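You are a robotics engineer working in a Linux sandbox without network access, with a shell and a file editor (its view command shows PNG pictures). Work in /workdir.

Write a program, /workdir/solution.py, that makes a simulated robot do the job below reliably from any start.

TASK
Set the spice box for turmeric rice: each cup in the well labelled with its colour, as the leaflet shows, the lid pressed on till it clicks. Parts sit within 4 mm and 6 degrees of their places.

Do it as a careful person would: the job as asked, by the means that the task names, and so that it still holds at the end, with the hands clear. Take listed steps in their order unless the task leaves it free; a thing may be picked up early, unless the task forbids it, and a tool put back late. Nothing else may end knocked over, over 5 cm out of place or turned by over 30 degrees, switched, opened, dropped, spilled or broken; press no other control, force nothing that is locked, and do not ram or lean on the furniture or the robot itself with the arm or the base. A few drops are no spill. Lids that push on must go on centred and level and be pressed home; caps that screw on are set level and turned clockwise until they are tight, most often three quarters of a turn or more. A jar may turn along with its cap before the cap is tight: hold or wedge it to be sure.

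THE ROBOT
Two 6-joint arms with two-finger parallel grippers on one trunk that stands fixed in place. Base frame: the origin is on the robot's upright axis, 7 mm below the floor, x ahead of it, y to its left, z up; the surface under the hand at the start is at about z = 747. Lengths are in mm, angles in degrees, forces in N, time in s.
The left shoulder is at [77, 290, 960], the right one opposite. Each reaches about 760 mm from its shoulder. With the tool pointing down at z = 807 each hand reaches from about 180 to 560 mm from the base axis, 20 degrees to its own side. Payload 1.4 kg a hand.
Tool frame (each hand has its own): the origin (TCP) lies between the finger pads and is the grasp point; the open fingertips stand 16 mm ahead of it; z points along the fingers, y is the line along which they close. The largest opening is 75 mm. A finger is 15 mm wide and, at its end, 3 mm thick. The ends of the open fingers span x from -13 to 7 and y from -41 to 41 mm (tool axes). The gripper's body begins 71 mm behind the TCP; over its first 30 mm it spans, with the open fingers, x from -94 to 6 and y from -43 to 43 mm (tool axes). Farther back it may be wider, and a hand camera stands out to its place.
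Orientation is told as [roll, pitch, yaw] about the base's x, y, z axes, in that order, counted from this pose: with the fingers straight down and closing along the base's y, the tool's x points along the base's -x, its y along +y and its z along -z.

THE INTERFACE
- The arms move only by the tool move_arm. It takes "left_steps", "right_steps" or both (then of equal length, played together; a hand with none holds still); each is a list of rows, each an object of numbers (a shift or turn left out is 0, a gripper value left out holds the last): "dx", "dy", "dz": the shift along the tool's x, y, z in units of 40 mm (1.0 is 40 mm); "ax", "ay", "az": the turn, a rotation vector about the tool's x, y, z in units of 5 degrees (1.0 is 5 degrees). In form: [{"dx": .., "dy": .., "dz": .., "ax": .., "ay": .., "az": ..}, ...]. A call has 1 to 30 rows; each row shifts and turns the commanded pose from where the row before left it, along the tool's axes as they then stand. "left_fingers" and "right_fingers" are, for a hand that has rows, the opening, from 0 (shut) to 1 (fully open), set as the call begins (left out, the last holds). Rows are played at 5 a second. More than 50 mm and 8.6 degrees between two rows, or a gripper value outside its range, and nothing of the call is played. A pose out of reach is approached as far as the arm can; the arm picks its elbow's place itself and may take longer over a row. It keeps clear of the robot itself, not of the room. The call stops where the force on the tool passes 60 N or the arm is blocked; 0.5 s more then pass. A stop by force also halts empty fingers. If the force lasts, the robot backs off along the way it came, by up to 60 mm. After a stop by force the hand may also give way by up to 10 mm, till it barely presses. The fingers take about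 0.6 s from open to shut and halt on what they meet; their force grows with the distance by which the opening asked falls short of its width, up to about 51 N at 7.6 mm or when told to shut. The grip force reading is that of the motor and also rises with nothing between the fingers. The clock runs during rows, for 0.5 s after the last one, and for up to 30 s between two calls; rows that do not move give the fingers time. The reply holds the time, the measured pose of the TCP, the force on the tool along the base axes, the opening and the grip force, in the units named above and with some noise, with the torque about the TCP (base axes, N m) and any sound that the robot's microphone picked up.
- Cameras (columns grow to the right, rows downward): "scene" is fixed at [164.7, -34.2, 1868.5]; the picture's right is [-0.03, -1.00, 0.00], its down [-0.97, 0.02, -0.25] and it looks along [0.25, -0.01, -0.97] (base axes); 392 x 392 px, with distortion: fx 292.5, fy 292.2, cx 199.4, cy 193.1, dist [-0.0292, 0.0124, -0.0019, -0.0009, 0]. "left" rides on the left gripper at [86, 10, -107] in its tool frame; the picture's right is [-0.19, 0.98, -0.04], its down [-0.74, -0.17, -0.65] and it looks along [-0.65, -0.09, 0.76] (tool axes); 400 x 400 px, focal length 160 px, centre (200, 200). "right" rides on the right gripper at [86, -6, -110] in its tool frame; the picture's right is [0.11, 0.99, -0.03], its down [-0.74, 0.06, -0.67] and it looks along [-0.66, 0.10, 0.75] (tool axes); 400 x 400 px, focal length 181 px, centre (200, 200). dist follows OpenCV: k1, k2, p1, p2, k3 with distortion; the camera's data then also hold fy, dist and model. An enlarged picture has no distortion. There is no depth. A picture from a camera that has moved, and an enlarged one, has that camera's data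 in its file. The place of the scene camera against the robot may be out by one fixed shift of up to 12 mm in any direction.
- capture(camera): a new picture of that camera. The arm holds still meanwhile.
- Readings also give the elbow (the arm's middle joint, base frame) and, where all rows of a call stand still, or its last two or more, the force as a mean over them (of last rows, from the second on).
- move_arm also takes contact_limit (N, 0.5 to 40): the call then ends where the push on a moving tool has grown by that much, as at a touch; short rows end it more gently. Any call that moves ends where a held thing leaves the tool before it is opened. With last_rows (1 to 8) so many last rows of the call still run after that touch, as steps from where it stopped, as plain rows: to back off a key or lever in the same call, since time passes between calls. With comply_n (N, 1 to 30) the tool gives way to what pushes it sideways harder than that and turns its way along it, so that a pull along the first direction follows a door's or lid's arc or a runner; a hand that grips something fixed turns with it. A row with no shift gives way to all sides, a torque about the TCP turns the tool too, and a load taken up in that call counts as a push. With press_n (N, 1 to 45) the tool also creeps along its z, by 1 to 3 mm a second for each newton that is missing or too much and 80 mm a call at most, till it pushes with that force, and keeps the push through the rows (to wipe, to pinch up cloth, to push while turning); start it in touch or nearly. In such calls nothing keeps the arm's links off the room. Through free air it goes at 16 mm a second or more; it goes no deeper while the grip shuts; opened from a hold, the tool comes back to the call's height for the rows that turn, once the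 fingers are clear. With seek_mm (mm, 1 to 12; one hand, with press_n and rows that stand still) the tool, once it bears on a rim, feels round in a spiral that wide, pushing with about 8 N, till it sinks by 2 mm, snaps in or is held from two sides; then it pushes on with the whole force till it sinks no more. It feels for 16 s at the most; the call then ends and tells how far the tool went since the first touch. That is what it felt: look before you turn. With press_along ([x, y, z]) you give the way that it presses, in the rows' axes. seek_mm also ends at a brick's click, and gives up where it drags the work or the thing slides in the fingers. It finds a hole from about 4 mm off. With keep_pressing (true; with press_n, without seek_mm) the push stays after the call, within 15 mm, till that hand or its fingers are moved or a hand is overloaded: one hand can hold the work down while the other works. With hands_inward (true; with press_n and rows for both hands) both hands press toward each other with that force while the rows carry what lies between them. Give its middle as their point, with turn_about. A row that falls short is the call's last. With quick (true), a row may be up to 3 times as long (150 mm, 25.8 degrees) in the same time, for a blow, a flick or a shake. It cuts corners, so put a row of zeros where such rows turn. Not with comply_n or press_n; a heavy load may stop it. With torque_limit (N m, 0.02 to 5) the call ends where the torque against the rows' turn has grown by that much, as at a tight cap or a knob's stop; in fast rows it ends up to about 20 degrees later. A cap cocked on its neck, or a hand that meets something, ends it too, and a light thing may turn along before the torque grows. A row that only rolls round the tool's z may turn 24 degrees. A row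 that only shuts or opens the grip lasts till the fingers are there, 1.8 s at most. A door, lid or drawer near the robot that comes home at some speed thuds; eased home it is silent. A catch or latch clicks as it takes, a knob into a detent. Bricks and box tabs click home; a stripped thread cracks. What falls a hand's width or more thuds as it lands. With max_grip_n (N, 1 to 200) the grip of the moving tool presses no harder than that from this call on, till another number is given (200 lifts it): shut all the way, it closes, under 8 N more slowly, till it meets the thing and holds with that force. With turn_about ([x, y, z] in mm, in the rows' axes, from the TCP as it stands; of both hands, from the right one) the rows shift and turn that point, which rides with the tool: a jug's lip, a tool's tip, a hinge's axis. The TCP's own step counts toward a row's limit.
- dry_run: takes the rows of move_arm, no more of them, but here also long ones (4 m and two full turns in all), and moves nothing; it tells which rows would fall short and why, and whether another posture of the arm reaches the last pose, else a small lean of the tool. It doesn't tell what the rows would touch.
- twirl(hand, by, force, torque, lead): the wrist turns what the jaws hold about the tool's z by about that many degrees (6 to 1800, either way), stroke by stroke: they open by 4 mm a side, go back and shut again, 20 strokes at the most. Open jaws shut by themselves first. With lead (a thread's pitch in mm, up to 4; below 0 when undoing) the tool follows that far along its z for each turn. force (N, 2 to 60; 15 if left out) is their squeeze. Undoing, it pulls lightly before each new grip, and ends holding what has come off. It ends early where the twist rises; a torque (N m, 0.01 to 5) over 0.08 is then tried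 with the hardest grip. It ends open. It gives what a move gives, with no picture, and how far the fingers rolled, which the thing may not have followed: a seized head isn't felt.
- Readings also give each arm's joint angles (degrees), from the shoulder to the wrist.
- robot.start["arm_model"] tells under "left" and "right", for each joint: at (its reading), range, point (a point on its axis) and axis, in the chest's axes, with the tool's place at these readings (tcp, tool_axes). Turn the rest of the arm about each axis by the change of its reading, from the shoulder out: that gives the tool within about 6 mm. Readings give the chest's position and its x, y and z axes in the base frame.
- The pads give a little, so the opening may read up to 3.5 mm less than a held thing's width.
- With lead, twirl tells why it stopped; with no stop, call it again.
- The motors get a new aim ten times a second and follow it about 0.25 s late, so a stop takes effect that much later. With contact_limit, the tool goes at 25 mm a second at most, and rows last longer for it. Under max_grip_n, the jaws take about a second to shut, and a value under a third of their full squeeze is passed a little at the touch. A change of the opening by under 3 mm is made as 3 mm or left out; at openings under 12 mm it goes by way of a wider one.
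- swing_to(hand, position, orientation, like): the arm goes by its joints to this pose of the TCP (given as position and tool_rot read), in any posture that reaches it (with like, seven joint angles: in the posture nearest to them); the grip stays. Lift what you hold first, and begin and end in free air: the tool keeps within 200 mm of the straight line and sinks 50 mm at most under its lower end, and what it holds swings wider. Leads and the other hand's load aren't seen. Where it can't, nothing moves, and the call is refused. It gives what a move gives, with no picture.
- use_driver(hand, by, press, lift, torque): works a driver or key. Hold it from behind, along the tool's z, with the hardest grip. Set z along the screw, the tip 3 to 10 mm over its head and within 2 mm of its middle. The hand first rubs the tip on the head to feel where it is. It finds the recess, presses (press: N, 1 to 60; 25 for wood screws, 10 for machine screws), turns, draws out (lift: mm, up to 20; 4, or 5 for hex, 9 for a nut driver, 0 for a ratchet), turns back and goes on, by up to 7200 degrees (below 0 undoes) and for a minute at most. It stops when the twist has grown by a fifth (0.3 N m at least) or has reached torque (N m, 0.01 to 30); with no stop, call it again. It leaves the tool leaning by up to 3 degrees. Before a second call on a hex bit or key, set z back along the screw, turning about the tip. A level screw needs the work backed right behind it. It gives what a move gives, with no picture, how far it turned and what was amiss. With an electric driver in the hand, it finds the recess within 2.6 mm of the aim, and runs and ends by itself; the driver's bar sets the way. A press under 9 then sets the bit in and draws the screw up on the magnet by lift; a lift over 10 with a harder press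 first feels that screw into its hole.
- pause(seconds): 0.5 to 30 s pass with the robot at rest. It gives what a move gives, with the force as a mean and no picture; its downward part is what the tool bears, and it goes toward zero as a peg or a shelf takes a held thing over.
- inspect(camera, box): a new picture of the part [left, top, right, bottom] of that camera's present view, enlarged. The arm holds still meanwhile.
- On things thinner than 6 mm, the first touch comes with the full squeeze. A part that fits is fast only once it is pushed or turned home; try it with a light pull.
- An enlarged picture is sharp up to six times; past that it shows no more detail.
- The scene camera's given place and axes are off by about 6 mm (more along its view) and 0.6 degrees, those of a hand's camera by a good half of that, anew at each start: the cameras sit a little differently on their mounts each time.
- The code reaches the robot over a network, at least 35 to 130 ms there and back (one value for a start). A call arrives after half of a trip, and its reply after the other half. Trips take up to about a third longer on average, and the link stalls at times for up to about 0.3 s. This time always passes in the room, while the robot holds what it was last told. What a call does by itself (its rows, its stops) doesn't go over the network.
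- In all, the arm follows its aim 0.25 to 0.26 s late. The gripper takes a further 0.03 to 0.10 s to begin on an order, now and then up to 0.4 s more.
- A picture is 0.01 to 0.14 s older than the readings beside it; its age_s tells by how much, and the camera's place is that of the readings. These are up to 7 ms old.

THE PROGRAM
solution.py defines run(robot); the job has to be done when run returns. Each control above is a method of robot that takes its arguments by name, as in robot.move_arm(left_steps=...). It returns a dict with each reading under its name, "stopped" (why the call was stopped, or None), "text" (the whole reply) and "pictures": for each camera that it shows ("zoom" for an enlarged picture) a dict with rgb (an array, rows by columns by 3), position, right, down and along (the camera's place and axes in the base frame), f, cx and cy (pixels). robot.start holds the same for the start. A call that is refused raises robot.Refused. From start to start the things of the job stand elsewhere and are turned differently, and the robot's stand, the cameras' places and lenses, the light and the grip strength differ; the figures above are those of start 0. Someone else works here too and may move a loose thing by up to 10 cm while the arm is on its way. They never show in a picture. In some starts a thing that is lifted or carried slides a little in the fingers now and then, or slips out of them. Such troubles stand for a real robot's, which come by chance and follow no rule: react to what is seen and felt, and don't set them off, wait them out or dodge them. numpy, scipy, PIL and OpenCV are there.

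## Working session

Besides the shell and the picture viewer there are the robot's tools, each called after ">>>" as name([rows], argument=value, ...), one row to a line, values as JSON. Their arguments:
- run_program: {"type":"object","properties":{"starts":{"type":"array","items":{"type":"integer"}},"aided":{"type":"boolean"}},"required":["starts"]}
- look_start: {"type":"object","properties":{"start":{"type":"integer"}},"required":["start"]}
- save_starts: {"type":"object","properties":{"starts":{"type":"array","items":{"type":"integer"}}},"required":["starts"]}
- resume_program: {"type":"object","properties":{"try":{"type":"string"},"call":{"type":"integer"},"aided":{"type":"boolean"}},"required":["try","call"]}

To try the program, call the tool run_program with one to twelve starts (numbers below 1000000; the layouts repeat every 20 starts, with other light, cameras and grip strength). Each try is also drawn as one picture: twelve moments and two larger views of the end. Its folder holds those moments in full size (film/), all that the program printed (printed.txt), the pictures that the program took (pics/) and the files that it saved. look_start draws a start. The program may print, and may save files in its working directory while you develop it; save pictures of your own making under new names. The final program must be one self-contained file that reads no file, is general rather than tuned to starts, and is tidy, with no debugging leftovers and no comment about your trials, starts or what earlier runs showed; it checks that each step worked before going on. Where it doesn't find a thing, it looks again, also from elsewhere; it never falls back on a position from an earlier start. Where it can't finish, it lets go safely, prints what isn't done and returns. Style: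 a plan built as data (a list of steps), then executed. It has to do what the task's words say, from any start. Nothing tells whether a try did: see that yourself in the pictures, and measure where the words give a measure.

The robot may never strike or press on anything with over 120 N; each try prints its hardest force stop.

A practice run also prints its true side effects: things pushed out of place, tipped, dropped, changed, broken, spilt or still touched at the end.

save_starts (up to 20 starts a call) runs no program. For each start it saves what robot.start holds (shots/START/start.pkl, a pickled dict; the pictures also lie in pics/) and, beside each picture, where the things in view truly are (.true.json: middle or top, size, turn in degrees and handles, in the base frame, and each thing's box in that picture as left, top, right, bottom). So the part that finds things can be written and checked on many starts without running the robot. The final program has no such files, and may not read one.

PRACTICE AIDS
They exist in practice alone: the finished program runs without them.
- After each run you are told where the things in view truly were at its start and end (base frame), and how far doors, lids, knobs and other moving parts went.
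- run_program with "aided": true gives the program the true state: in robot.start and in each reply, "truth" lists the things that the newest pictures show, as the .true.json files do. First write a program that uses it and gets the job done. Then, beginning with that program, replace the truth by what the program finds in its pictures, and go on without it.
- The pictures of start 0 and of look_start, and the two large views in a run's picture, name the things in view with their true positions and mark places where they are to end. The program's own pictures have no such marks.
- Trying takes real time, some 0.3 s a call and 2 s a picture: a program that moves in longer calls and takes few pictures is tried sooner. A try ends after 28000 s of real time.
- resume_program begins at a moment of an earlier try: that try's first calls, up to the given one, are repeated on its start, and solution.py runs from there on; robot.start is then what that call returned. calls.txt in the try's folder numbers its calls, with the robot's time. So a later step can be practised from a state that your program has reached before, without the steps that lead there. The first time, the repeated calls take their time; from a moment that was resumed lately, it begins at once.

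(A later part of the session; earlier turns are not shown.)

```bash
d=pickle.load(open('../runs/006_start40/data.pkl','rb'));rb=FakeRobot(d['start'])
arms={h:Arm(rb,h) for h in('left','right')}
def view(e,key='cam'):
    a=arms[e['h']];a.read(dict(e['read'],text=''));a.joints=backward(shifted(given_pose(e[key])@inverse(a.mount),-a.base))
    return View(e[key],a.pose@a.mount@a.mount_error,a.pose,a.opening)
print(np.abs(arms['left'].pose-arms['left'].motor_pose).max())
S=[];box=None
for e in d['log'][:21]:
    t=time.time();v=view(e);c=wooden_rounds(v,795,False);f=fit_unknown_box(v,c[0],1.0)
    if box is None: box=f.pose
    k=np.round(turn_between(f.pose,box)[2]/np.radians(60));p=f.pose@frame(turn=k*np.radians(60)*UP)
    S.append(Sighting(arms[e['h']],arms[e['h']].joints,inverse(v.camera)@p,1.0))
    print('%.2f(%.1fs)'%(f.support,time.time()-t),end=' ')
print(np.round(label_tints(view(d['log'][0]),box,1.0),2))
for sub in (S,[S[i] for i in(0,5,8,11,15,17,19,20)]):
  for s,sp in((1,.1),(52.2/48,.002)):
    b,size,w=calibrate(list(arms.values()),sub,box,s,sp);print(b[:3,3].round(1),size*206,w)
    for a in arms.values(): print('   ',np.degrees(a.offsets).round(1),(a.mount[:3,:3]@a.mount_error[:3,3]).round(1))
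size=52.2/48
for e in d['log'][21:27]:
    v=view(e,'zoom');g=frame([552,-134,751]) if e['tag'][0]!='lift' else v.tool@held
    D=Drawing(cup_outline,size);f=D.fit(D.slide(g,v,20),[v],3,15,8);held=inverse(v.tool)@f.pose
    m=D.matches(f.pose,v,.4);loc=apply(inverse(f.pose),m[:,:3])/size;r=length(loc[:,:2]);mm=m[:,6]/length(m[:,3:6])
    print(e['tag'],f.pose[:3,3].round(1),'%.2f lean %.1f'%(f.support,lean_of(f.pose)),'top in tool',apply(held,UP*35*size).round(1),[np.median(mm[k]).round(2) for k in(r<23.5,(r>23.5)&(loc[:,2]>34),loc[:,2]<2,(loc[:,2]>2)&(loc[:,2]<34))],spice_tint(v,f.pose,size).round(2))
d=pickle.load(open('../runs/007_start40/data.pkl','rb'))
for e in d['log'][:3]:
    v=view(e);D=Drawing(lid_outline,size);print(wooden_rounds(v,760,True))
    f=D.fit(D.slide(frame([512,390,747]),v,20),[v],5,15,3)
    m=D.matches(f.pose,v,1.5);loc=apply(inverse(f.pose),m[:,:3])/size;r=length(loc[:,:2]);mm=m[:,6]/length(m[:,3:6])
    print(f.pose[:3,3].round(1),'%.2f lean %.1f'%(f.support,lean_of(f.pose)),[np.percentile(mm[k],[20,50,80]).round(2) for k in(r<95,(r>95)&(loc[:,2]>9),loc[:,2]<9) if k.any()])
E
python3 t1.py
```

```text
1.2789769243681803e-13
0.86(0.5s) 0.85(0.4s) 0.43(0.4s) 0.88(0.4s) 0.90(0.5s) 0.88(0.6s) 0.89(0.5s) 0.89(0.5s) 0.86(0.5s) 0.86(0.4s) 0.88(0.4s) 0.91(0.5s) 0.89(0.5s) 0.89(0.5s) 0.89(0.5s) 0.90(0.4s) 0.89(0.3s) 0.88(0.5s) 0.89(0.6s) 0.86(0.5s) 0.90(0.5s) [[ 1.01 -0.2  -0.77]
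 [-0.52  0.56 -0.46]
 [ 0.34  0.03 -0.33]
 [ 0.16  0.28 -0.84]
 [-0.02 -0.04 -0.8 ]
 [-0.07  0.01  0.58]
 [ 0.26  1.05 -0.33]]
[475.  108.9 744.2] 218.61875692060352 78.27147533658804
    [ 1.5 -0.5  1.9 -2.1 -0.3  3.7] [ 2.5 -0.4  8. ]
    [ 1.7  0.4  2.1 -5.9 -1.1 -1.1] [-2.8 -1.  -1.7]
[475.  109.5 740. ] 223.27694792574158 78.27318561740174
    [ 1.6 -0.8  2.2 -2.2 -0.3  3.7] [ 4.9 -0.2  7.2]
    [ 1.8  0.3  2.1 -5.7 -1.1 -1.1] [ 0.4 -1.2 -1.6]
[476.6 110.6 744.4] 226.29223938240492 2.6166576157583563
    [ 1.7 -0.1  0.9 -1.3 -0.3  3.5] [ 3.8 -0.1  0.5]
    [ 1.8 -0.2  1.7 -5.2 -1.2 -0. ] [-0.6 -0.3 -2.9]
[476.7 110.3 745.7] 224.23148344940947 2.6790020057188713
    [ 1.7  0.1  0.8 -1.3 -0.3  3.5] [ 2.8 -0.2  1. ]
    [ 1.7 -0.1  1.7 -5.2 -1.2 -0.1] [-1.9 -0.3 -2.3]
('cup', 100) [ 571.3 -119.   732.5] 0.46 lean 1.4 top in tool [ 45.   -2.3 109.2] [np.float64(0.05), np.float64(-0.32), np.float64(-0.01), np.float64(-0.22)] [ 1.32  0.48 -0.6 ]
('cup', 60) [ 560.9 -123.3  740.8] 0.55 lean 6.5 top in tool [29.5 -3.5 64.8] [np.float64(0.04), np.float64(-0.16), np.float64(0.1), np.float64(0.07)] [ 1.31  0.47 -0.51]
('cup', 30) [ 562.8 -123.   746.7] 0.86 lean 0.3 top in tool [15.3 -4.4 31.4] [np.float64(-0.08), np.float64(0.09), np.float64(-0.03), np.float64(0.06)] [ 1.3   0.48 -0.69]
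('cup', -8) [ 547.5 -129.1  764.1] 0.39 lean 6.5 top in tool [  3.5 -10.6 -22.8] [np.float64(-0.01), np.float64(-0.04), np.float64(-0.08), np.float64(-0.11)] [-0.09  0.07 -0.26]
('grip', -8) [ 565.1 -117.1  744.5] 0.67 lean 1.0 top in tool [-5.6 -0.2 -0.1] [np.float64(0.05), np.float64(-0.02), np.float64(-0.11), np.float64(0.18)] [ 1.19  0.36 -0.83]
('lift', 60) [ 554.2 -120.1  797.6] 0.73 lean 2.2 top in tool [-3.  -0.1 -3.4] [np.float64(0.02), np.float64(-0.14), np.float64(-0.22), np.float64(0.26)] [ 1.24  0.38 -0.69]
[array([508., 408., 760.]), array([596., 232., 760.])]
[511.  405.7 746.6] 0.73 lean 1.6 [array([-1.26, -0.52,  0.02]), array([-0.17,  0.12,  0.54]), array([0.3 , 0.6 , 0.88])]
[array([508., 404., 760.])]
[511.6 404.  746.1] 0.77 lean 0.7 [array([-0.27, -0.1 ,  0.07]), array([-0.17,  0.34,  0.78]), array([1.03, 1.08, 1.13])]
[array([508., 404., 760.])]
[510.9 403.8 746.4] 0.77 lean 0.8 [array([-0.19, -0.04,  0.04]), array([-0.19,  0.27,  0.76])]
```

```bash
cd /workdir && ls -la . src dev runs && cat build.sh && cat src/a_head.py
```

```text
.:
total 84
drwxr-xr-x  9 agent agent  4096 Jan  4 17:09 .
drwxr-xr-x 22 root  root   4096 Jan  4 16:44 ..
drwxr-xr-x  2 agent agent  4096 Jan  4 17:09 __pycache__
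-rwxr-xr-x  1 agent agent   159 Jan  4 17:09 build.sh
drwxr-xr-x  2 agent agent  4096 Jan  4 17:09 dev
-rw-r--r--  1 agent agent   492 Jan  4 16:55 mont.py
drwxr-xr-x  2 agent agent  4096 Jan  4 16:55 pics
drwxr-xr-x 14 agent agent  4096 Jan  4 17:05 runs
drwxr-xr-x 22 agent agent  4096 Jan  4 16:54 shots
-rw-r--r--  1 agent agent 35115 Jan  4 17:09 solution.py
drwxr-xr-x  2 agent agent  4096 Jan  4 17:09 src
drwxr-xr-x  3 agent agent  4096 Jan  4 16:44 start0
-rw-r--r--  1 agent agent  1551 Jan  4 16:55 tab.py

dev:
total 148
drwxr-xr-x 2 agent agent  4096 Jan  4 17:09 .
drwxr-xr-x 9 agent agent  4096 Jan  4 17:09 ..
-rw-r--r-- 1 agent agent  2367 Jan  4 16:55 base.py
-rw-r--r-- 1 agent agent 56536 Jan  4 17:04 cal1.pkl
-rw-r--r-- 1 agent agent  6087 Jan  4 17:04 cal1.py
-rw-r--r-- 1 agent agent  1447 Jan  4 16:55 e1.py
-rw-r--r-- 1 agent agent   553 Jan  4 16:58 e2.py
-rw-r--r-- 1 agent agent  2298 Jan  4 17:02 e3.py
-rw-r--r-- 1 agent agent  2059 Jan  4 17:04 e4.py
-rw-r--r-- 1 agent agent  2237 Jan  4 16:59 geo.py
-rw-r--r-- 1 agent agent   991 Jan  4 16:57 kin0.py
-rw-r--r-- 1 agent agent  1218 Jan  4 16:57 kin1.py
-rw-r--r-- 1 agent agent   687 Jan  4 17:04 leaf.py
-rw-r--r-- 1 agent agent 35115 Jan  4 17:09 sol.py
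-rw-r--r-- 1 agent agent  2379 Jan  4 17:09 t1.py

runs:
total 56
drwxr-xr-x 14 agent agent 4096 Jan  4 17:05 .
drwxr-xr-x  9 agent agent 4096 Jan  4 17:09 ..
drwxr-xr-x  4 agent agent 4096 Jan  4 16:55 002_start0
drwxr-xr-x  4 agent agent 4096 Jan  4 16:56 003_start0
drwxr-xr-x  4 agent agent 4096 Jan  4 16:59 004_start20
drwxr-xr-x  4 agent agent 4096 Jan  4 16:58 004_start24
drwxr-xr-x  4 agent agent 4096 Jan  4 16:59 004_start28
drwxr-xr-x  4 agent agent 4096 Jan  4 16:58 004_start29
drwxr-xr-x  4 agent agent 4096 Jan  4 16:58 004_start36
drwxr-xr-x  4 agent agent 4096 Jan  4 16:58 004_start48
drwxr-xr-x  4 agent agent 4096 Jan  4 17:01 005_start0
drwxr-xr-x  4 agent agent 4096 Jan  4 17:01 005_start20
drwxr-xr-x  4 agent agent 4096 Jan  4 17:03 006_start40
drwxr-xr-x  4 agent agent 4096 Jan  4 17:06 007_start40

src:
total 48
drwxr-xr-x 2 agent agent  4096 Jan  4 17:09 .
drwxr-xr-x 9 agent agent  4096 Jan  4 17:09 ..
-rw-r--r-- 1 agent agent  4026 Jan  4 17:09 a_head.py
-rw-r--r-- 1 agent agent 17913 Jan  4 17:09 b_see.py
-rw-r--r-- 1 agent agent 13176 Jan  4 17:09 c_arm.py
#!/bin/bash
# build.sh [extra files appended]
cd /workdir; cat src/[a-z]_*.py "$@" > solution.py; cp solution.py dev/sol.py; python3 -m py_compile solution.py
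"""Set the spice box: seven cups into their labelled wells, then the lid pressed on till it clicks.

The hand cameras do all the finding. Drawings of the parts are fitted to the edges in their
pictures, the box serves as a gauge for the arms' joint offsets, and every grasp and every
insertion is steered by where the parts are seen to be just then. Lengths are in mm.
"""
from collections import namedtuple

import cv2
import numpy as np
from scipy.optimize import least_squares, linear_sum_assignment
from scipy.spatial.transform import Rotation

# The leaflet's panels 2 to 5.
LEAFLET = (("turmeric",), ("urad dal", "mustard seed"), ("curry leaf", "chilli powder"),
           ("cumin", "peanut"))
SPICES = [spice for panel in LEAFLET for spice in panel]

# Colours against a neutral surface beside them: log(red/green), log(green/blue), log(brightness).
LABEL_COLOURS = {
    "turmeric": (0.3, 1.7, -0.1), "urad dal": (0.0, 0.1, 0.2), "mustard seed": (0.0, 0.0, -1.0),
    "curry leaf": (-0.7, 0.8, -0.6), "chilli powder": (1.4, 0.0, -0.6),
    "cumin": (0.3, 0.5, -0.5), "peanut": (0.45, 0.1, -0.1)}
SPICE_COLOURS = {
    "turmeric": (0.3, 1.9, 0.0), "urad dal": (0.0, 0.1, 0.0), "mustard seed": (0.1, 0.0, -1.6),
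    "curry leaf": (-0.8, 0.9, -0.9), "chilli powder": (1.5, 0.1, -0.5),
    "cumin": (0.35, 0.6, -0.9), "peanut": (0.65, 0.2, -0.5)}

# The parts' proportions, heights from each part's foot. Their common size is measured.
BOX_R, BOX_INNER_R, BOX_H, DECK_H, FLOOR_H = 103.0, 95.0, 50.0, 25.0, 12.0
WELL_R, WELL_PITCH, LABEL_R, LABEL_BORDER_R = 24.9, 63.6, 20.2, 23.8
CUP_R, CUP_INNER_R, CUP_H = 24.0, 22.9, 35.0
LID_R, LID_INNER_R, LIP_H, LID_H, KNOB_R, KNOB_H = 103.0, 85.0, 5.5, 13.5, 15.0, 43.5
WELLS = np.array([[WELL_PITCH * np.cos(a), WELL_PITCH * np.sin(a), FLOOR_H]
                  for a in np.radians(np.arange(0, 360, 60))] + [[0.0, 0.0, FLOOR_H]])

ROUGH_TABLE_Z = 745.0
UP = np.array([0.0, 0.0, 1.0])


class Trouble(Exception):
    """A step did not work out."""


# ---------------------------------------------------------------- poses (4 x 4 matrices)

def frame(position=(0, 0, 0), turn=(0, 0, 0)):
    """The pose at a position, turned by a rotation vector in radians."""
    pose = np.eye(4)
    pose[:3, :3] = Rotation.from_rotvec(turn).as_matrix()
    pose[:3, 3] = position
    return pose


def apply(pose, points):
    return np.asarray(points, float) @ pose[:3, :3].T + pose[:3, 3]


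def inverse(pose):
    return np.linalg.inv(pose)


def shifted(pose, shift):
    moved = pose.copy()
    moved[..., :3, 3] += shift
    return moved


def at_height(pose, z):
    moved = pose.copy()
    moved[..., 2, 3] = z
    return moved


def turn_between(first, second):
    """The rotation vector, in base axes, that turns the first pose into the second."""
    return Rotation.from_matrix(second[:3, :3] @ first[:3, :3].T).as_rotvec()


def lean_of(pose):
    """Degrees between a pose's z axis and the upright."""
    return np.degrees(np.arccos(np.clip(pose[2, 2], -1, 1)))


def length(vectors):
    return np.linalg.norm(vectors, axis=-1)


def unit(vectors):
    return vectors / np.maximum(length(vectors), 1e-9)[..., None]


def level(heading):
    """The level unit vector with this heading in radians."""
    return np.stack([np.cos(heading), np.sin(heading), np.zeros_like(heading)], axis=-1)


def wrapped(angle):
    return (angle + np.pi) % (2 * np.pi) - np.pi


def from_axes(position, x, z):
    pose = np.zeros(x.shape[:-1] + (4, 4))
    pose[..., :3, :3] = np.stack([x, np.cross(z, x), z], axis=-1)
    pose[..., :3, 3] = position
    pose[..., 3, 3] = 1
    return pose


def tool_pose(position, heading, tilt):
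    """Tool poses with level jaws and the fingers tilted from straight down toward a heading."""
    heading, tilt = np.broadcast_arrays(np.asarray(heading, float), np.asarray(tilt, float))
    ahead, sin, cos = level(heading), np.sin(tilt)[..., None], np.cos(tilt)[..., None]
    return from_axes(position, -cos * ahead - sin * UP, sin * ahead - cos * UP)
```

```bash
cd /workdir && cat src/b_see.py
```

```text
# ---------------------------------------------------------------- pictures

class View:
    """One picture of a hand camera, with the pose that the camera had."""

    def __init__(self, picture, camera, tool, opening):
        self.rgb = np.asarray(picture["rgb"], np.float32)
        self.size = self.rgb.shape[0]
        self.focal, self.centre = picture["f"], np.array([picture["cx"], picture["cy"]])
        self.camera, self.tool, self.eye = camera, tool, camera[:3, 3]
        self.log = np.log(cv2.GaussianBlur(self.rgb, (0, 0), 0.7) + 12)
        self.open = np.ones(self.rgb.shape[:2], np.float32)
        for corners in gripper_hulls(opening):
            pixels = np.clip(self.project(apply(tool, corners)), -2e4, 2e4).astype(np.int32)
            cv2.fillConvexPoly(self.open, cv2.convexHull(pixels), 0)

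    def local(self, points):
        local = (points - self.eye) @ self.camera[:3, :3]
        local[..., 2] = np.maximum(local[..., 2], 1.0)
        return local

    def project(self, points):
        local = self.local(points)
        return self.centre + self.focal * local[..., :2] / local[..., 2:]

    def shows(self, pixels):
        """Which pixels lie in the picture and off the hand's own gripper."""
        inside = ((pixels > 3) & (pixels < self.size - 3)).all(axis=-1)
        index = np.clip(pixels, 0, self.size - 1).astype(int)
        return inside & (self.open[index[..., 1], index[..., 0]] > 0)

    def colours(self, points, blur=1.0):
        """The colours at those of the points that are in the picture."""
        pixels = self.project(points)
        index = pixels[self.shows(pixels)].astype(int)
        return cv2.GaussianBlur(self.rgb, (0, 0), blur)[index[:, 1], index[:, 0]]


def gripper_hulls(opening):
    """Corners, in the tool frame, of convex pieces that cover the fingers and the body."""
    sections = [(19, -5, 5), (-7, -22, 11), (-45, -55, 25), (-75, -94, 34)]
    hulls = [[(x, y, z) for x in (8, -94) for y in (-55, 55) for z in (-60, -150)]]
    for side in (-1, 1):
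        for pair in zip(sections, sections[1:]):
            hulls.append([(x, side * (opening / 2 + y), z) for z, back, thickness in pair
                          for x in (8, back) for y in (-1, thickness)])
    return hulls


def sample(image, pixels):
    grid = (pixels - 0.5).astype(np.float32)
    return cv2.remap(image, grid[..., 0], grid[..., 1], cv2.INTER_CUBIC,
                     borderMode=cv2.BORDER_REPLICATE)


def tint(colour, neutral):
    """A colour against a neutral one, in the terms of LABEL_COLOURS and SPICE_COLOURS."""
    red, green, blue = (colour / neutral) + 0.03
    return np.log([red / green, green / blue, (red + green + blue) / 3])


def mismatch(seen, palette):
    """How far a tint is from each spice's colour."""
    return length((seen - np.array([palette[spice] for spice in SPICES])) * (1.0, 0.7, 0.45))


# ---------------------------------------------------------------- drawings of the parts
# An edge sample is a row: point, tangent, outward direction, and the weights of the log colour
# channels that rise outward across it (all zero: any change counts).

ANY, TO_PALE, TO_WOOD = np.zeros(3), np.array([0.0, 0.3, 0.7]), np.array([1.5, -1.5, 0.0])
Tube = namedtuple("Tube", "pose inner outer bottom top")


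def circle(centre, radius, count, rise=ANY):
    outward = level((np.arange(count) + 0.5) * 2 * np.pi / count)
    return np.hstack([centre + radius * outward, np.cross(UP, outward), outward,
                      np.tile(rise, (count, 1))])


def disc(centre, radius):
    return np.vstack([circle(centre, radius * k / 6, 8 * k)[:, :3] for k in range(1, 7)])


def facing(edges, eye):
    return ((eye - edges[:, :3]) * edges[:, 6:9]).sum(axis=1) > 0


def near_side(edges, eye):
    return edges[facing(edges, eye)]


def far_side(edges, eye):
    return edges[~facing(edges, eye)]


def hidden(points, eye, tubes):
    """Which points have one of the tubes between them and the eye."""
    blocked = np.zeros(len(points), bool)
    for tube in tubes:
        into = inverse(tube.pose)
        start = apply(into, points)
        ray = apply(into, eye) - start
        rise = np.where(np.abs(ray[:, 2]) < 1e-6, 1e-6, ray[:, 2])
        ends = np.clip([(tube.bottom - start[:, 2]) / rise, (tube.top - start[:, 2]) / rise], 0, 1)
        first, last = ends.min(axis=0), ends.max(axis=0)
        nearest = -(start[:, :2] * ray[:, :2]).sum(axis=1) / (length(ray[:, :2]) ** 2 + 1e-9)
        radii = np.array([length(start[:, :2] + t[:, None] * ray[:, :2])
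                          for t in (first, last, np.clip(nearest, first, last))])
        blocked |= (last > first) & (radii[2] < tube.outer) & (radii.max(axis=0) > tube.inner)
    return blocked


def well_wall(well):
    return Tube(frame(well), WELL_R - 0.8, 1e4, 1.0, DECK_H - FLOOR_H)


BOX_WALL = Tube(frame(), BOX_INNER_R - 1.5, BOX_R, 0.0, BOX_H)


def shell_outline(eye):
    """The edges of the box that look the same however it is turned."""
    return np.vstack([far_side(circle((BOX_H - 0.8) * UP, BOX_R, 160, -TO_WOOD), eye),
                      near_side(circle(3.5 * UP, BOX_R, 120, -TO_WOOD), eye),
                      circle(BOX_H * UP, BOX_INNER_R, 160)])


def wells_outline(eye, wells=WELLS):
    parts = [np.zeros((0, 12))]
    for well in wells:
        label = np.vstack([circle(well, LABEL_R, 32, TO_PALE),
                           circle(well, LABEL_BORDER_R, 32, -TO_PALE)])
        border = np.tile(label[32:, :3], (2, 1))
        parts += [label[~hidden(border, eye, [well_wall(well)])],
                  circle(well + (DECK_H - FLOOR_H) * UP, WELL_R, 48)]
    edges = np.vstack(parts)
    return edges[~hidden(edges[:, :3], eye, [BOX_WALL])]


def box_outline(eye):
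    return np.vstack([shell_outline(eye), wells_outline(eye)])


def rim_outline(eye, foot=np.zeros(3), count=72):
    top = foot + CUP_H * UP
    return np.vstack([circle(top, CUP_INNER_R, count, TO_PALE),
                      far_side(circle(top, CUP_R, count), eye)])


def cup_outline(eye):
    parts = [rim_outline(eye), near_side(circle(0.5 * UP, CUP_R, 72), eye)]
    spread = np.arccos(CUP_R / max(length(eye[:2]), CUP_R))
    for outward in level(np.arctan2(eye[1], eye[0]) + np.array([-spread, spread])):
        parts.append([np.r_[CUP_R * outward + z * UP, UP, outward, ANY]
                      for z in np.linspace(3, CUP_H - 3, 10)])
    return np.vstack(parts)


def lid_outline(eye):
    return np.vstack([far_side(circle((LID_H - 0.8) * UP, LID_R, 160, -TO_WOOD), eye),
                      near_side(circle(LIP_H * UP, LID_R, 160, -TO_WOOD), eye),
                      circle(LID_H * UP, LID_INNER_R, 160, np.array([0.8, 0.0, 0.0]))])


# ---------------------------------------------------------------- fitting a drawing to pictures

Fit = namedtuple("Fit", "pose support count")
Edges = namedtuple("Edges", "points pixels normals rises")


class Drawing:
    """A part's outline at a given size, with the tubes that may hide some of it."""

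    def __init__(self, outline, size, cover=()):
        self.outline, self.size, self.cover = outline, size, cover

    def edges(self, pose, view):
        """The edge samples that the view would show with the part at this pose."""
        rows = self.outline(apply(inverse(pose), view.eye) / self.size)
        points = apply(pose, rows[:, :3] * self.size)
        pixels = view.project(points)
        keep = view.shows(pixels) & ~hidden(points, view.eye, self.cover)
        rows, points, pixels = rows[keep], points[keep], pixels[keep]
        along, outward = (view.project(points + 0.1 * rows[:, k:k + 3] @ pose[:3, :3].T) - pixels
                          for k in (3, 6))
        normals = unit(along[:, ::-1] * (1, -1))
        normals *= np.where((normals * outward).sum(axis=1) < 0, -1, 1)[:, None]
        return Edges(points, pixels, normals, rows[:, 9:])

    def contrast(self, pose, view, shifts=np.zeros((1, 2)), blur=1.0):
        """The mean edge strength under the outline, for each shift of it in the picture."""
        edges = self.edges(pose, view)
        if len(edges.points) < 10:
            return np.zeros(len(shifts))
        image = cv2.GaussianBlur(view.log, (0, 0), blur)
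        pixels, across = edges.pixels[:, None] + shifts, blur * edges.normals[:, None]
        change = sample(image, pixels + across) - sample(image, pixels - across)
        return np.clip(strength(change, edges.rises), 0, 0.2).mean(axis=0)

    def slide(self, pose, view, reach):
        """The pose shifted across the line of sight, by up to reach, to where it fits best."""
        mm_per_pixel = max(view.local(pose[:3, 3])[2], 80) / view.focal
        step = max(1.0, reach / mm_per_pixel / 18)
        ticks = np.arange(-18, 19) * step
        shifts = np.stack(np.meshgrid(ticks, ticks), axis=-1).reshape(-1, 2)
        shifts = shifts[length(shifts) * mm_per_pixel <= reach]
        best = shifts[self.contrast(pose, view, shifts, max(1.0, 0.7 * step)).argmax()]
        return shifted(pose, view.camera[:3, :2] @ best * mm_per_pixel)

    def matches(self, pose, view, slack):
        """Rows of point, pixels per mm across its edge, offset of the edge found, weight, spread."""
        edges = self.edges(pose, view)
        if not len(edges.points):
            return np.zeros((0, 9))
        local = view.local(edges.points)
        spread = np.clip(slack * view.focal / local[:, 2], 0.9, 14)
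        ticks = np.arange(-2.5 * spread.max() - 1, 2.5 * spread.max() + 1.1, 0.5)
        line = edges.pixels[:, None] + edges.normals[:, None] * ticks[:, None]
        beside = (edges.normals[:, ::-1] * (1.2, -1.2))[:, None]
        profile = sum(sample(view.log, line + k * beside) for k in (-1, 0, 1)) / 3
        slope = strength(profile[:, 2:] - profile[:, :-2], edges.rises)
        before, here, after, ticks = slope[:, :-2], slope[:, 1:-1], slope[:, 2:], ticks[2:-2]
        merit = ((here > before) & (here >= after) & (here > 0.015)) * np.minimum(here, 0.15)
        merit *= np.exp(-0.5 * (ticks / spread[:, None]) ** 2)
        best = np.arange(len(merit)), merit.argmax(axis=1)
        bend = np.minimum(before[best] - 2 * here[best] + after[best], -1e-6)
        offset = ticks[best[1]] + np.clip(0.25 * (before[best] - after[best]) / bend, -0.5, 0.5)
        weight = np.clip(here[best] / 0.08, 0, 1) * (merit[best] > 0.002)
        sideways = -(edges.normals * local[:, :2]).sum(axis=1, keepdims=True) / local[:, 2:]
        gain = np.hstack([edges.normals, sideways]) * view.focal / local[:, 2:]
        return np.column_stack([edges.points, gain @ view.camera[:3, :3].T, offset, weight, spread])

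    def fit(self, guess, views, slack=3.0, trust_mm=15.0, trust_deg=3.0):
        """The pose near the guess that lays the outline on the edges of the pictures."""
        pose, found = guess, np.zeros((0, 9))
        prior = np.r_[np.ones(3) / trust_mm, np.ones(3) / np.radians(trust_deg)] ** 2
        for tolerance in np.r_[slack, np.geomspace(slack, 0.35, 8)]:
            found = np.vstack([self.matches(pose, view, tolerance) for view in views])
            if len(found) < 20:
                return Fit(guess, 0.0, 0)
            gain, (offset, weight, spread) = found[:, 3:6], found[:, 6:].T
            jacobian = np.hstack([gain, np.cross(found[:, :3] - pose[:3, 3], gain)])
            strayed = np.r_[pose[:3, 3] - guess[:3, 3], turn_between(guess, pose)]
            step = np.zeros(6)
            for _ in range(5):
                say = weight ** 2 / (spread ** 2 + 4 * (offset - jacobian @ step) ** 2)
                step = np.linalg.solve((jacobian.T * say) @ jacobian + np.diag(prior),
                                       jacobian.T @ (say * offset) - prior * strayed)
            pose = frame(pose[:3, 3] + step[:3], step[3:]) @ shifted(pose, -pose[:3, 3])
        on_edge = (np.abs(found[:, 6]) < 0.8 * found[:, 8]) * np.minimum(2 * found[:, 7], 1)
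        return Fit(pose, on_edge.mean(), len(found))


def strength(change, rises):
    signed = (change * rises[:, None]).sum(axis=-1)
    return np.where(rises.any(axis=1)[:, None], signed, 0.6 * length(change))


def best_of(fits):
    return max(fits, key=lambda fit: fit.support, default=Fit(None, 0.0, 0))


# ---------------------------------------------------------------- searching a picture

def table_grid(z, cell):
    """Points that cover the working area at one height."""
    x, y = np.meshgrid(np.arange(200, 860, cell), np.arange(-760, 760, cell), indexing="ij")
    return np.stack([x, y, np.full(x.shape, z)], axis=-1).astype(float)


def hues_from_above(view, grid):
    """Hue at each grid point less the table's, which is the prevailing green, and where it shows."""
    pixels = view.project(grid)
    shown = view.shows(pixels)
    log = np.log(np.maximum(sample(cv2.GaussianBlur(view.rgb, (0, 0), 1.2), pixels), 0) + 2)
    hue = log[..., :2] - log[..., 1:]
    if shown.sum() < 100:
        return hue, np.zeros_like(shown)
    greenest = hue[shown][hue[shown][:, 0] <= np.percentile(hue[shown][:, 0], 45)]
    return hue - np.median(greenest, axis=0), shown


def ring_kernel(inner, outer, cell):
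    """A kernel that averages over a ring, and each of its cells' angle."""
    ticks = np.arange(-int(outer / cell) - 1, int(outer / cell) + 2) * cell
    x, y = np.meshgrid(ticks, ticks, indexing="ij")
    ring = np.clip(np.minimum(np.hypot(x, y) - inner, outer - np.hypot(x, y)) / cell + 0.5, 0, 1)
    return (ring / ring.sum()).astype(np.float32), np.arctan2(y, x)


def correlate(image, kernel):
    return cv2.filter2D(image.astype(np.float32), -1, kernel.astype(np.float32),
                        borderType=cv2.BORDER_CONSTANT)


def peaks(score, grid, least, apart, most):
    """The best-scoring grid points, best first."""
    score, found = score.copy(), []
    while len(found) < most and score.max() > least:
        found.append(grid[np.unravel_index(score.argmax(), score.shape)])
        score[length(grid - found[-1]) < apart] = least
    return found


def wooden_rounds(view, z, hollow):
    """Likely middles of the lid (a wooden ring with table inside) or of the box (no table inside)."""
    grid = table_grid(z, 4)
    hue, shown = hues_from_above(view, grid)
    wood = np.clip((hue[..., 0] - 0.45) / 0.2, 0, 1) * shown
    table = (hue[..., 0] < 0.25) * shown

    def share(mask, inner, outer):
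        return correlate(mask, ring_kernel(inner, outer, 4)[0])

    score = np.max([share(wood, 85 * k, 103 * k) * share(table if hollow else wood, 25 * k, 78 * k)
                    * (1 - share(wood, 112 * k, 135 * k)) for k in (0.85, 0.95, 1.05, 1.15)], axis=0)
    return peaks(score, grid, 0.12, 110, 2)


def small_rounds(view, z, size):
    """Likely middles of cup rims: places ringed by edges that all face them."""
    cell = 1.25
    grid = table_grid(z, cell)
    pixels = view.project(grid)
    above = cv2.GaussianBlur(sample(view.log, pixels), (0, 0), 0.6)
    along_x, along_y = np.gradient(above, axis=(0, 1))
    weight = view.shows(pixels) / ((along_x ** 2 + along_y ** 2).sum(axis=-1) + 0.004)
    straight = (along_x ** 2 - along_y ** 2).sum(axis=-1) * weight
    slanted = 2 * (along_x * along_y).sum(axis=-1) * weight
    scores = []
    for radius in CUP_INNER_R * size * np.array([0.94, 1.0, 1.06]):
        ring, angle = ring_kernel(radius - 1.6, radius + 1.6, cell)
        scores.append(correlate(straight, ring * np.cos(2 * angle))
                      + correlate(slanted, ring * np.sin(2 * angle)))
    return peaks(np.max(scores, axis=0), grid, 0.33, 1.5 * CUP_R * size, 16)


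def bare_table(view, z, cell):
    """Which cells of the table's grid this view shows as bare table."""
    hue, shown = hues_from_above(view, table_grid(z, cell))
    return shown & (length(hue) < 0.15)


def fit_unknown_box(view, top_middle, size):
    """Fit the empty box from no more than a rough idea of where its top is."""
    shell, wells, whole = (Drawing(o, size) for o in (shell_outline, wells_outline, box_outline))
    fits = []
    for farther in (0.88, 0.96, 1.04, 1.13):
        guess = frame(view.eye + (top_middle - view.eye) * farther - BOX_H * size * UP)
        fits.append(shell.fit(shell.slide(guess, view, 45), [view], 8, 40, 5))
    pose = best_of(fits).pose
    turned = [pose @ frame(turn=angle * UP) for angle in np.radians(np.arange(0, 60, 2))]
    turned.sort(key=lambda guess: -wells.contrast(guess, view, blur=1.5)[0])
    return best_of(whole.fit(guess, [view], 4) for guess in turned[:3])


def label_tints(view, box, size):
    """The tint of each well's label against the labels' white borders."""
    eye = apply(inverse(box), view.eye) / size
    faces, borders = [], []
    for well in WELLS:
        for points, into in ((disc(well, LABEL_R - 2), faces),
                             (circle(well, LABEL_R + 1.8, 48)[:, :3], borders)):
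            points = points[~hidden(points, eye, [well_wall(well), BOX_WALL])]
            into.append(view.colours(apply(box, points * size), 0.5))
    if min(len(face) for face in faces) < 15:
        return None
    white = np.vstack(borders).mean(axis=0)
    return [tint(np.median(face, axis=0), white) for face in faces]


def spice_tint(view, cup, size, cover=()):
    """The tint of what is in a cup against the cup's steel."""
    eye = apply(inverse(cup), view.eye) / size
    filling = disc((CUP_H - 2) * UP, 0.7 * CUP_R)
    wall = apply(cup, size * np.vstack([near_side(circle(z * UP, CUP_R, 48), eye)[:, :3]
                                        for z in CUP_H - np.array([2, 5, 8, 11])]))
    rim = apply(cup, size * circle(CUP_H * UP, CUP_R - 0.5, 24)[:, :3])
    spice = view.colours(apply(cup, size * filling))
    steel = view.colours(np.vstack([wall[~hidden(wall, view.eye, cover)], rim]))
    if len(spice) < 40 or len(steel) < 10:
        return None
    return tint(spice.mean(axis=0), np.maximum(np.median(steel, axis=0), 1))
```

```bash
cd /workdir && cat src/c_arm.py
```

```text
# ---------------------------------------------------------------- the arms
# Joints, in radians: swing, shoulder (from upright), elbow (from straight), wrist pitch, wrist
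# yaw and roll.

SHOULDER_OUT, UPPER_ARM, FOREARM, WRIST, HAND, CRANK = 20.0, 264.0, 252.3, 74.0, 166.3, 44.0
JOINT_MIN = np.radians([-100, -80, 12, -70, -80, -115])
JOINT_MAX = np.radians([100, 112, 150, 99.5, 80, 115])
JOINT_FRICTION = np.radians([0.0, 0.0, 0.0, 0.0, 0.0, 0.0])
JOINT_STIFFNESS = np.array([80e3, 80e3, 80e3, 10e3, 10e3, 10e3])  # N mm per radian
FULL_OPENING = 75.0


def forward(joints):
    """The tool's pose, from the shoulder's axis, at these joint angles."""
    swing, shoulder, elbow, pitch, yaw, roll = joints
    out, side = level(swing), level(swing + np.pi / 2)
    upper, fore, wrist = (np.sin(a) * out + np.cos(a) * UP
                          for a in np.cumsum([shoulder, elbow, pitch]))
    z, normal = np.cos(yaw) * wrist + np.sin(yaw) * side, np.cross(side, wrist)
    x = np.cos(roll) * normal + np.sin(roll) * np.cross(z, normal)
    return from_axes(SHOULDER_OUT * out + UPPER_ARM * upper + FOREARM * fore + WRIST * wrist
                     + HAND * z + CRANK * x, x, z)


def backward(poses):
    """The joint angles for tool poses from the shoulder's axis; out of reach the elbow is straight."""
    x, z = poses[..., :3, 0], poses[..., :3, 2]
    hand = poses[..., :3, 3] - HAND * z - CRANK * x
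    swing = np.arctan2(hand[..., 1], hand[..., 0])
    out, side = level(swing), level(swing + np.pi / 2)
    yaw = np.arcsin(np.clip((z * side).sum(axis=-1), -1, 1))
    slope = np.arctan2((z * out).sum(axis=-1), z[..., 2]) % (2 * np.pi)
    normal = np.cos(slope)[..., None] * out - np.sin(slope)[..., None] * UP
    roll = np.arctan2((np.cross(normal, x) * z).sum(axis=-1), (normal * x).sum(axis=-1))
    ahead = length(hand[..., :2]) - WRIST * np.sin(slope) - SHOULDER_OUT
    above = hand[..., 2] - WRIST * np.cos(slope)
    elbow = np.arccos(np.clip((ahead ** 2 + above ** 2 - UPPER_ARM ** 2 - FOREARM ** 2)
                              / (2 * UPPER_ARM * FOREARM), -1, 1))
    shoulder = np.arctan2(ahead, above) - np.arctan2(FOREARM * np.sin(elbow),
                                                     UPPER_ARM + FOREARM * np.cos(elbow))
    return np.stack([swing, shoulder, elbow, slope - shoulder - elbow, yaw, roll], axis=-1)


def row_between(first, second):
    step = inverse(first) @ second
    values = np.r_[step[:3, 3] / 40, np.degrees(turn_between(np.eye(4), step)) / 5]
    return dict(zip(("dx", "dy", "dz", "ax", "ay", "az"), map(float, values)))


class Arm:
    """One arm with its camera. Poses are true ones: the readings with the joint offsets added."""

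    def __init__(self, robot, name):
        self.robot, self.name = robot, name
        axis = robot.start["arm_model"][name]["point"][0]
        self.base = np.array([axis[0], axis[1], 0.0]) + robot.start["chest position"]
        self.outward = np.sign(axis[1])
        self.offsets = np.zeros(6)      # true joint angles less those read
        self.mount_error = np.eye(4)    # true camera pose from the one given
        self.trim = np.zeros(6)         # what the aim needs on top of a goal to get there
        self.drift = np.zeros(6)        # the way each joint last went
        self.heard = ""
        self.read(robot.start)
        self.aim = self.motor_pose      # the commanded pose
        self.goal = self.joints         # the joint readings last asked for
        self.mount = inverse(self.motor_pose) @ given_pose(robot.start["pictures"][name])

    def read(self, reply):
        turn = Rotation.from_euler("xyz", reply[self.name + "_tool_rot"], degrees=True)
        self.motor_pose = frame(reply[self.name + "_position"], turn.as_rotvec()) @ frame(turn=(0, np.pi, 0))
        self.joints = backward(shifted(self.motor_pose, -self.base))
        self.opening = reply[self.name + "_width"]
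        self.force = np.array(reply[self.name + "_contact_force"])
        self.heard += " ".join(line for line in reply["text"].splitlines() if line.startswith("heard"))

    def pose_at(self, joints):
        return shifted(forward(joints + self.offsets), self.base)

    def joints_for(self, poses):
        return backward(shifted(poses, -self.base)) - self.offsets

    @property
    def pose(self):
        return self.pose_at(self.joints)

    @property
    def target(self):
        return self.pose_at(self.goal)

    def heading_to(self, point):
        return np.arctan2(point[1] - self.base[1], point[0] - self.base[0])

    def distance_to(self, points):
        return length(points[..., :2] - self.base[:2])

    def leeway(self, poses):
        """Degrees to the nearest joint limit at each pose; below zero it is out of reach."""
        joints = self.joints_for(poses)
        elbow = joints[..., 2] + self.offsets[2] - JOINT_MIN[2]
        return np.degrees(np.minimum(np.minimum(joints - JOINT_MIN, JOINT_MAX - joints).min(axis=-1), elbow))

    # -- moving

    def path(self, end, stride):
        """Joint readings along an arc round the shoulder, drawn in wherever it is out of reach."""
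        start = self.target
        first, last = self.heading_to(start[:3, 3]), self.heading_to(end[:3, 3])
        near, far = (frame(turn=-a * UP) @ shifted(pose, -self.base)
                     for a, pose in ((first, start), (last, end)))
        turn = turn_between(near, far)
        degrees = np.degrees(length(turn) + abs(last - first))
        count = int(np.ceil(max(length(end[:3, 3] - start[:3, 3]) / stride, degrees / 5, 1)))
        path = []
        for share in (1 - np.cos(np.pi * np.arange(1, count + 1) / count)) / 2:
            heading = first + share * (last - first)
            between = frame(near[:3, 3] + share * (far - near)[:3, 3], share * turn) @ shifted(near, -near[:3, 3])
            pose = frame(self.base, heading * UP) @ between
            options = shifted(np.tile(pose, (60, 1, 1)), -2.0 * np.arange(60)[:, None] * level(heading))
            within = self.joints_for(options[np.argmax(self.leeway(options) >= 0)])
            path.append(np.clip(within, JOINT_MIN, JOINT_MAX))
        return path

    def play(self, path, rest=1, opening=None, **options):
        """Send the arm through these joint readings; then it stands still for some rows."""
        rows = []
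        for joints in path:
            change = joints - self.goal
            self.drift = np.where(np.abs(change) > 2e-4, np.sign(change), self.drift)
            aim = shifted(forward(joints + self.trim + JOINT_FRICTION * self.drift), self.base)
            shift, turn = aim[:3, 3] - self.aim[:3, 3], turn_between(self.aim, aim)
            pieces = int(max(length(shift) / 48, np.degrees(length(turn)) / 8.3)) + 1
            for _ in range(pieces):
                after = frame(self.aim[:3, 3] + shift / pieces, turn / pieces) @ shifted(self.aim, -self.aim[:3, 3])
                rows.append(row_between(self.aim, after))
                self.aim = after
            self.goal = joints
        rows += [{"dx": 0.0}] * rest
        if opening is not None:
            options[self.name + "_fingers"] = float(np.clip(opening / FULL_OPENING, 0, 1))
        for first in range(0, len(rows), 30):
            reply = self.robot.move_arm(**{self.name + "_steps": rows[first:first + 30]}, **options)
            self.read(reply)
            if reply["stopped"] or "short" in reply["text"]:
                self.aim, self.goal, self.trim = self.motor_pose, self.joints, np.zeros(6)
                raise Trouble(f"the {self.name} arm was stopped: {reply['stopped'] or 'out of reach'}")

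    def move(self, pose, stride=28.0, rest=1, opening=None):
        self.play(self.path(pose, stride), rest, opening)

    def learn(self, gain=0.8):
        """Take up what the soft joints have left undone of the last move. For free air only."""
        self.trim = np.clip(self.trim + gain * (self.goal - self.joints), -0.06, 0.06)

    def settle(self, pose, within=1.0, stride=15.0, tries=5):
        """Move to a pose in free air and correct until the readings are there."""
        for _ in range(tries):
            self.move(pose, stride)
            if length((self.pose - pose)[:3, 3] * (1, 1, 0.4)) < within:
                return
            self.learn()

    def rise_to(self, z, stride=15.0):
        if self.target[2, 3] < z - 1:
            self.move(at_height(self.target, z), stride, rest=0)

    def travel(self, pose, safe_z, opening=None):
        """Go up to a safe height, over, and down to the pose."""
        self.rise_to(safe_z)
        self.move(at_height(pose, max(pose[2, 3], safe_z)), opening=opening)
        if pose[2, 3] < safe_z:
            self.move(pose, 15.0)

    def park(self, safe_z):
        heading = self.outward * np.radians(25)
        home = tool_pose(self.base + 240 * level(heading) + 20 * UP, heading, np.radians(5))
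        if length((self.target - home)[:3, 3]) > 5:
            self.travel(home, safe_z)

    def open_to(self, opening):
        self.play([], 3, opening)

    def shut(self, newtons):
        self.play([], 2, 0.0, max_grip_n=newtons)

    # -- looking

    def look(self, point=None, radius=None):
        """A picture of this hand's camera: all of its view, or enlarged round a ball."""
        whole = self.robot.start["pictures"][self.name]
        size = whole["rgb"].shape[0]
        half = size / 2
        if point is not None:
            camera = self.pose @ self.mount @ self.mount_error
            local = apply(inverse(camera), point)
            ring = np.cross(unit(local), level(np.linspace(0, 2 * np.pi, 16)))
            ring = local + radius * unit(ring)
            pixels = (whole["cx"], whole["cy"]) + whole["f"] * ring[:, :2] / np.maximum(ring[:, 2:], 1)
            low, high = np.clip([pixels.min(axis=0), pixels.max(axis=0)], 0, size)
            half = int(max((high - low).max() / 2, size / 11))
        if half > 0.45 * size:
            picture = self.robot.capture(camera=self.name)["pictures"][self.name]
        else:
            column, row = (int(v) for v in np.clip((low + high) / 2, half, size - half))
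            box = [column - half, row - half, column + half, row + half]
            picture = self.robot.inspect(camera=self.name, box=box)["pictures"]["zoom"]
        self.joints = backward(shifted(given_pose(picture) @ inverse(self.mount), -self.base))
        return View(picture, self.pose @ self.mount @ self.mount_error, self.pose, self.opening)

    def viewpoint(self, point, distance, slant, turn, safe_z):
        """The reachable pose nearest to a wished view of a point: from that far, slanted that many
        degrees from overhead, and from that many degrees round it."""
        far, slants, turns = np.meshgrid(distance + np.arange(0, 260, 20), np.arange(15, 63, 3),
                                         turn * np.linspace(0, 1, 6))
        headings = self.heading_to(point) + np.radians(turns)
        sight = tool_pose(point, headings, np.radians(slants))[..., :3, 2]
        poses = tool_pose(point - far[..., None] * sight, headings, np.radians(slants - 16))
        poses = shifted(poses, -poses[..., :3, :3] @ self.mount[:3, 3])
        usable = (self.leeway(poses) > 8) & (poses[..., 2, 3] >= safe_z) & (poses[..., 0, 3] > 270)
        cost = np.abs(slants - slant) + 0.4 * np.abs(turns - turn) + 0.2 * (far - distance) + 1e3 * ~usable
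        if not usable.any():
            raise Trouble(f"the {self.name} hand can't get a view of {point.round()}")
        return poses[np.unravel_index(cost.argmin(), cost.shape)]


def given_pose(picture):
    axes = np.column_stack([picture["right"], picture["down"], picture["along"]])
    return frame(picture["position"], Rotation.from_matrix(axes).as_rotvec())


Sighting = namedtuple("Sighting", "arm joints box size")  # box: its pose from the camera at that size


def calibrate(arms, sightings, box, size, size_spread):
    """Find the joint offsets and camera mounts under which all sightings show one level box.

    Sets them in the arms; returns the box's pose, the parts' size and the worst misfit in mm.
    """
    spread = np.r_[np.radians([1, 1, 1, 3, 3, 3]), 2.0, 2.0, 2.5, np.radians([0.3, 0.3, 0.3])]
    heading = np.arctan2(box[1, 0], box[0, 0])

    def unpack(values):
        for arm, own in zip(arms, values[5:].reshape(len(arms), 12) * spread):
            arm.offsets, arm.mount_error = own[:6], frame(own[6:9], own[9:])
        return (frame(box[:3, 3] + values[:3], (heading + np.radians(values[3])) * UP),
                size * (1 + size_spread * values[4]))

    def misfits(values):
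        pose, true_size = unpack(values)
        rows = []
        for arm, joints, seen, assumed in sightings:
            seen = shifted(seen, seen[:3, 3] * (true_size / assumed - 1))
            seen = arm.pose_at(joints) @ arm.mount @ arm.mount_error @ seen
            rows.append(np.r_[(seen - pose)[:3, 3], 4 * np.degrees(turn_between(pose, seen))])
        return np.array(rows)

    values = least_squares(lambda v: np.r_[misfits(v).ravel() / 0.8, v[4:]], np.zeros(5 + 12 * len(arms))).x
    return *unpack(values), np.abs(misfits(values)).max()
```

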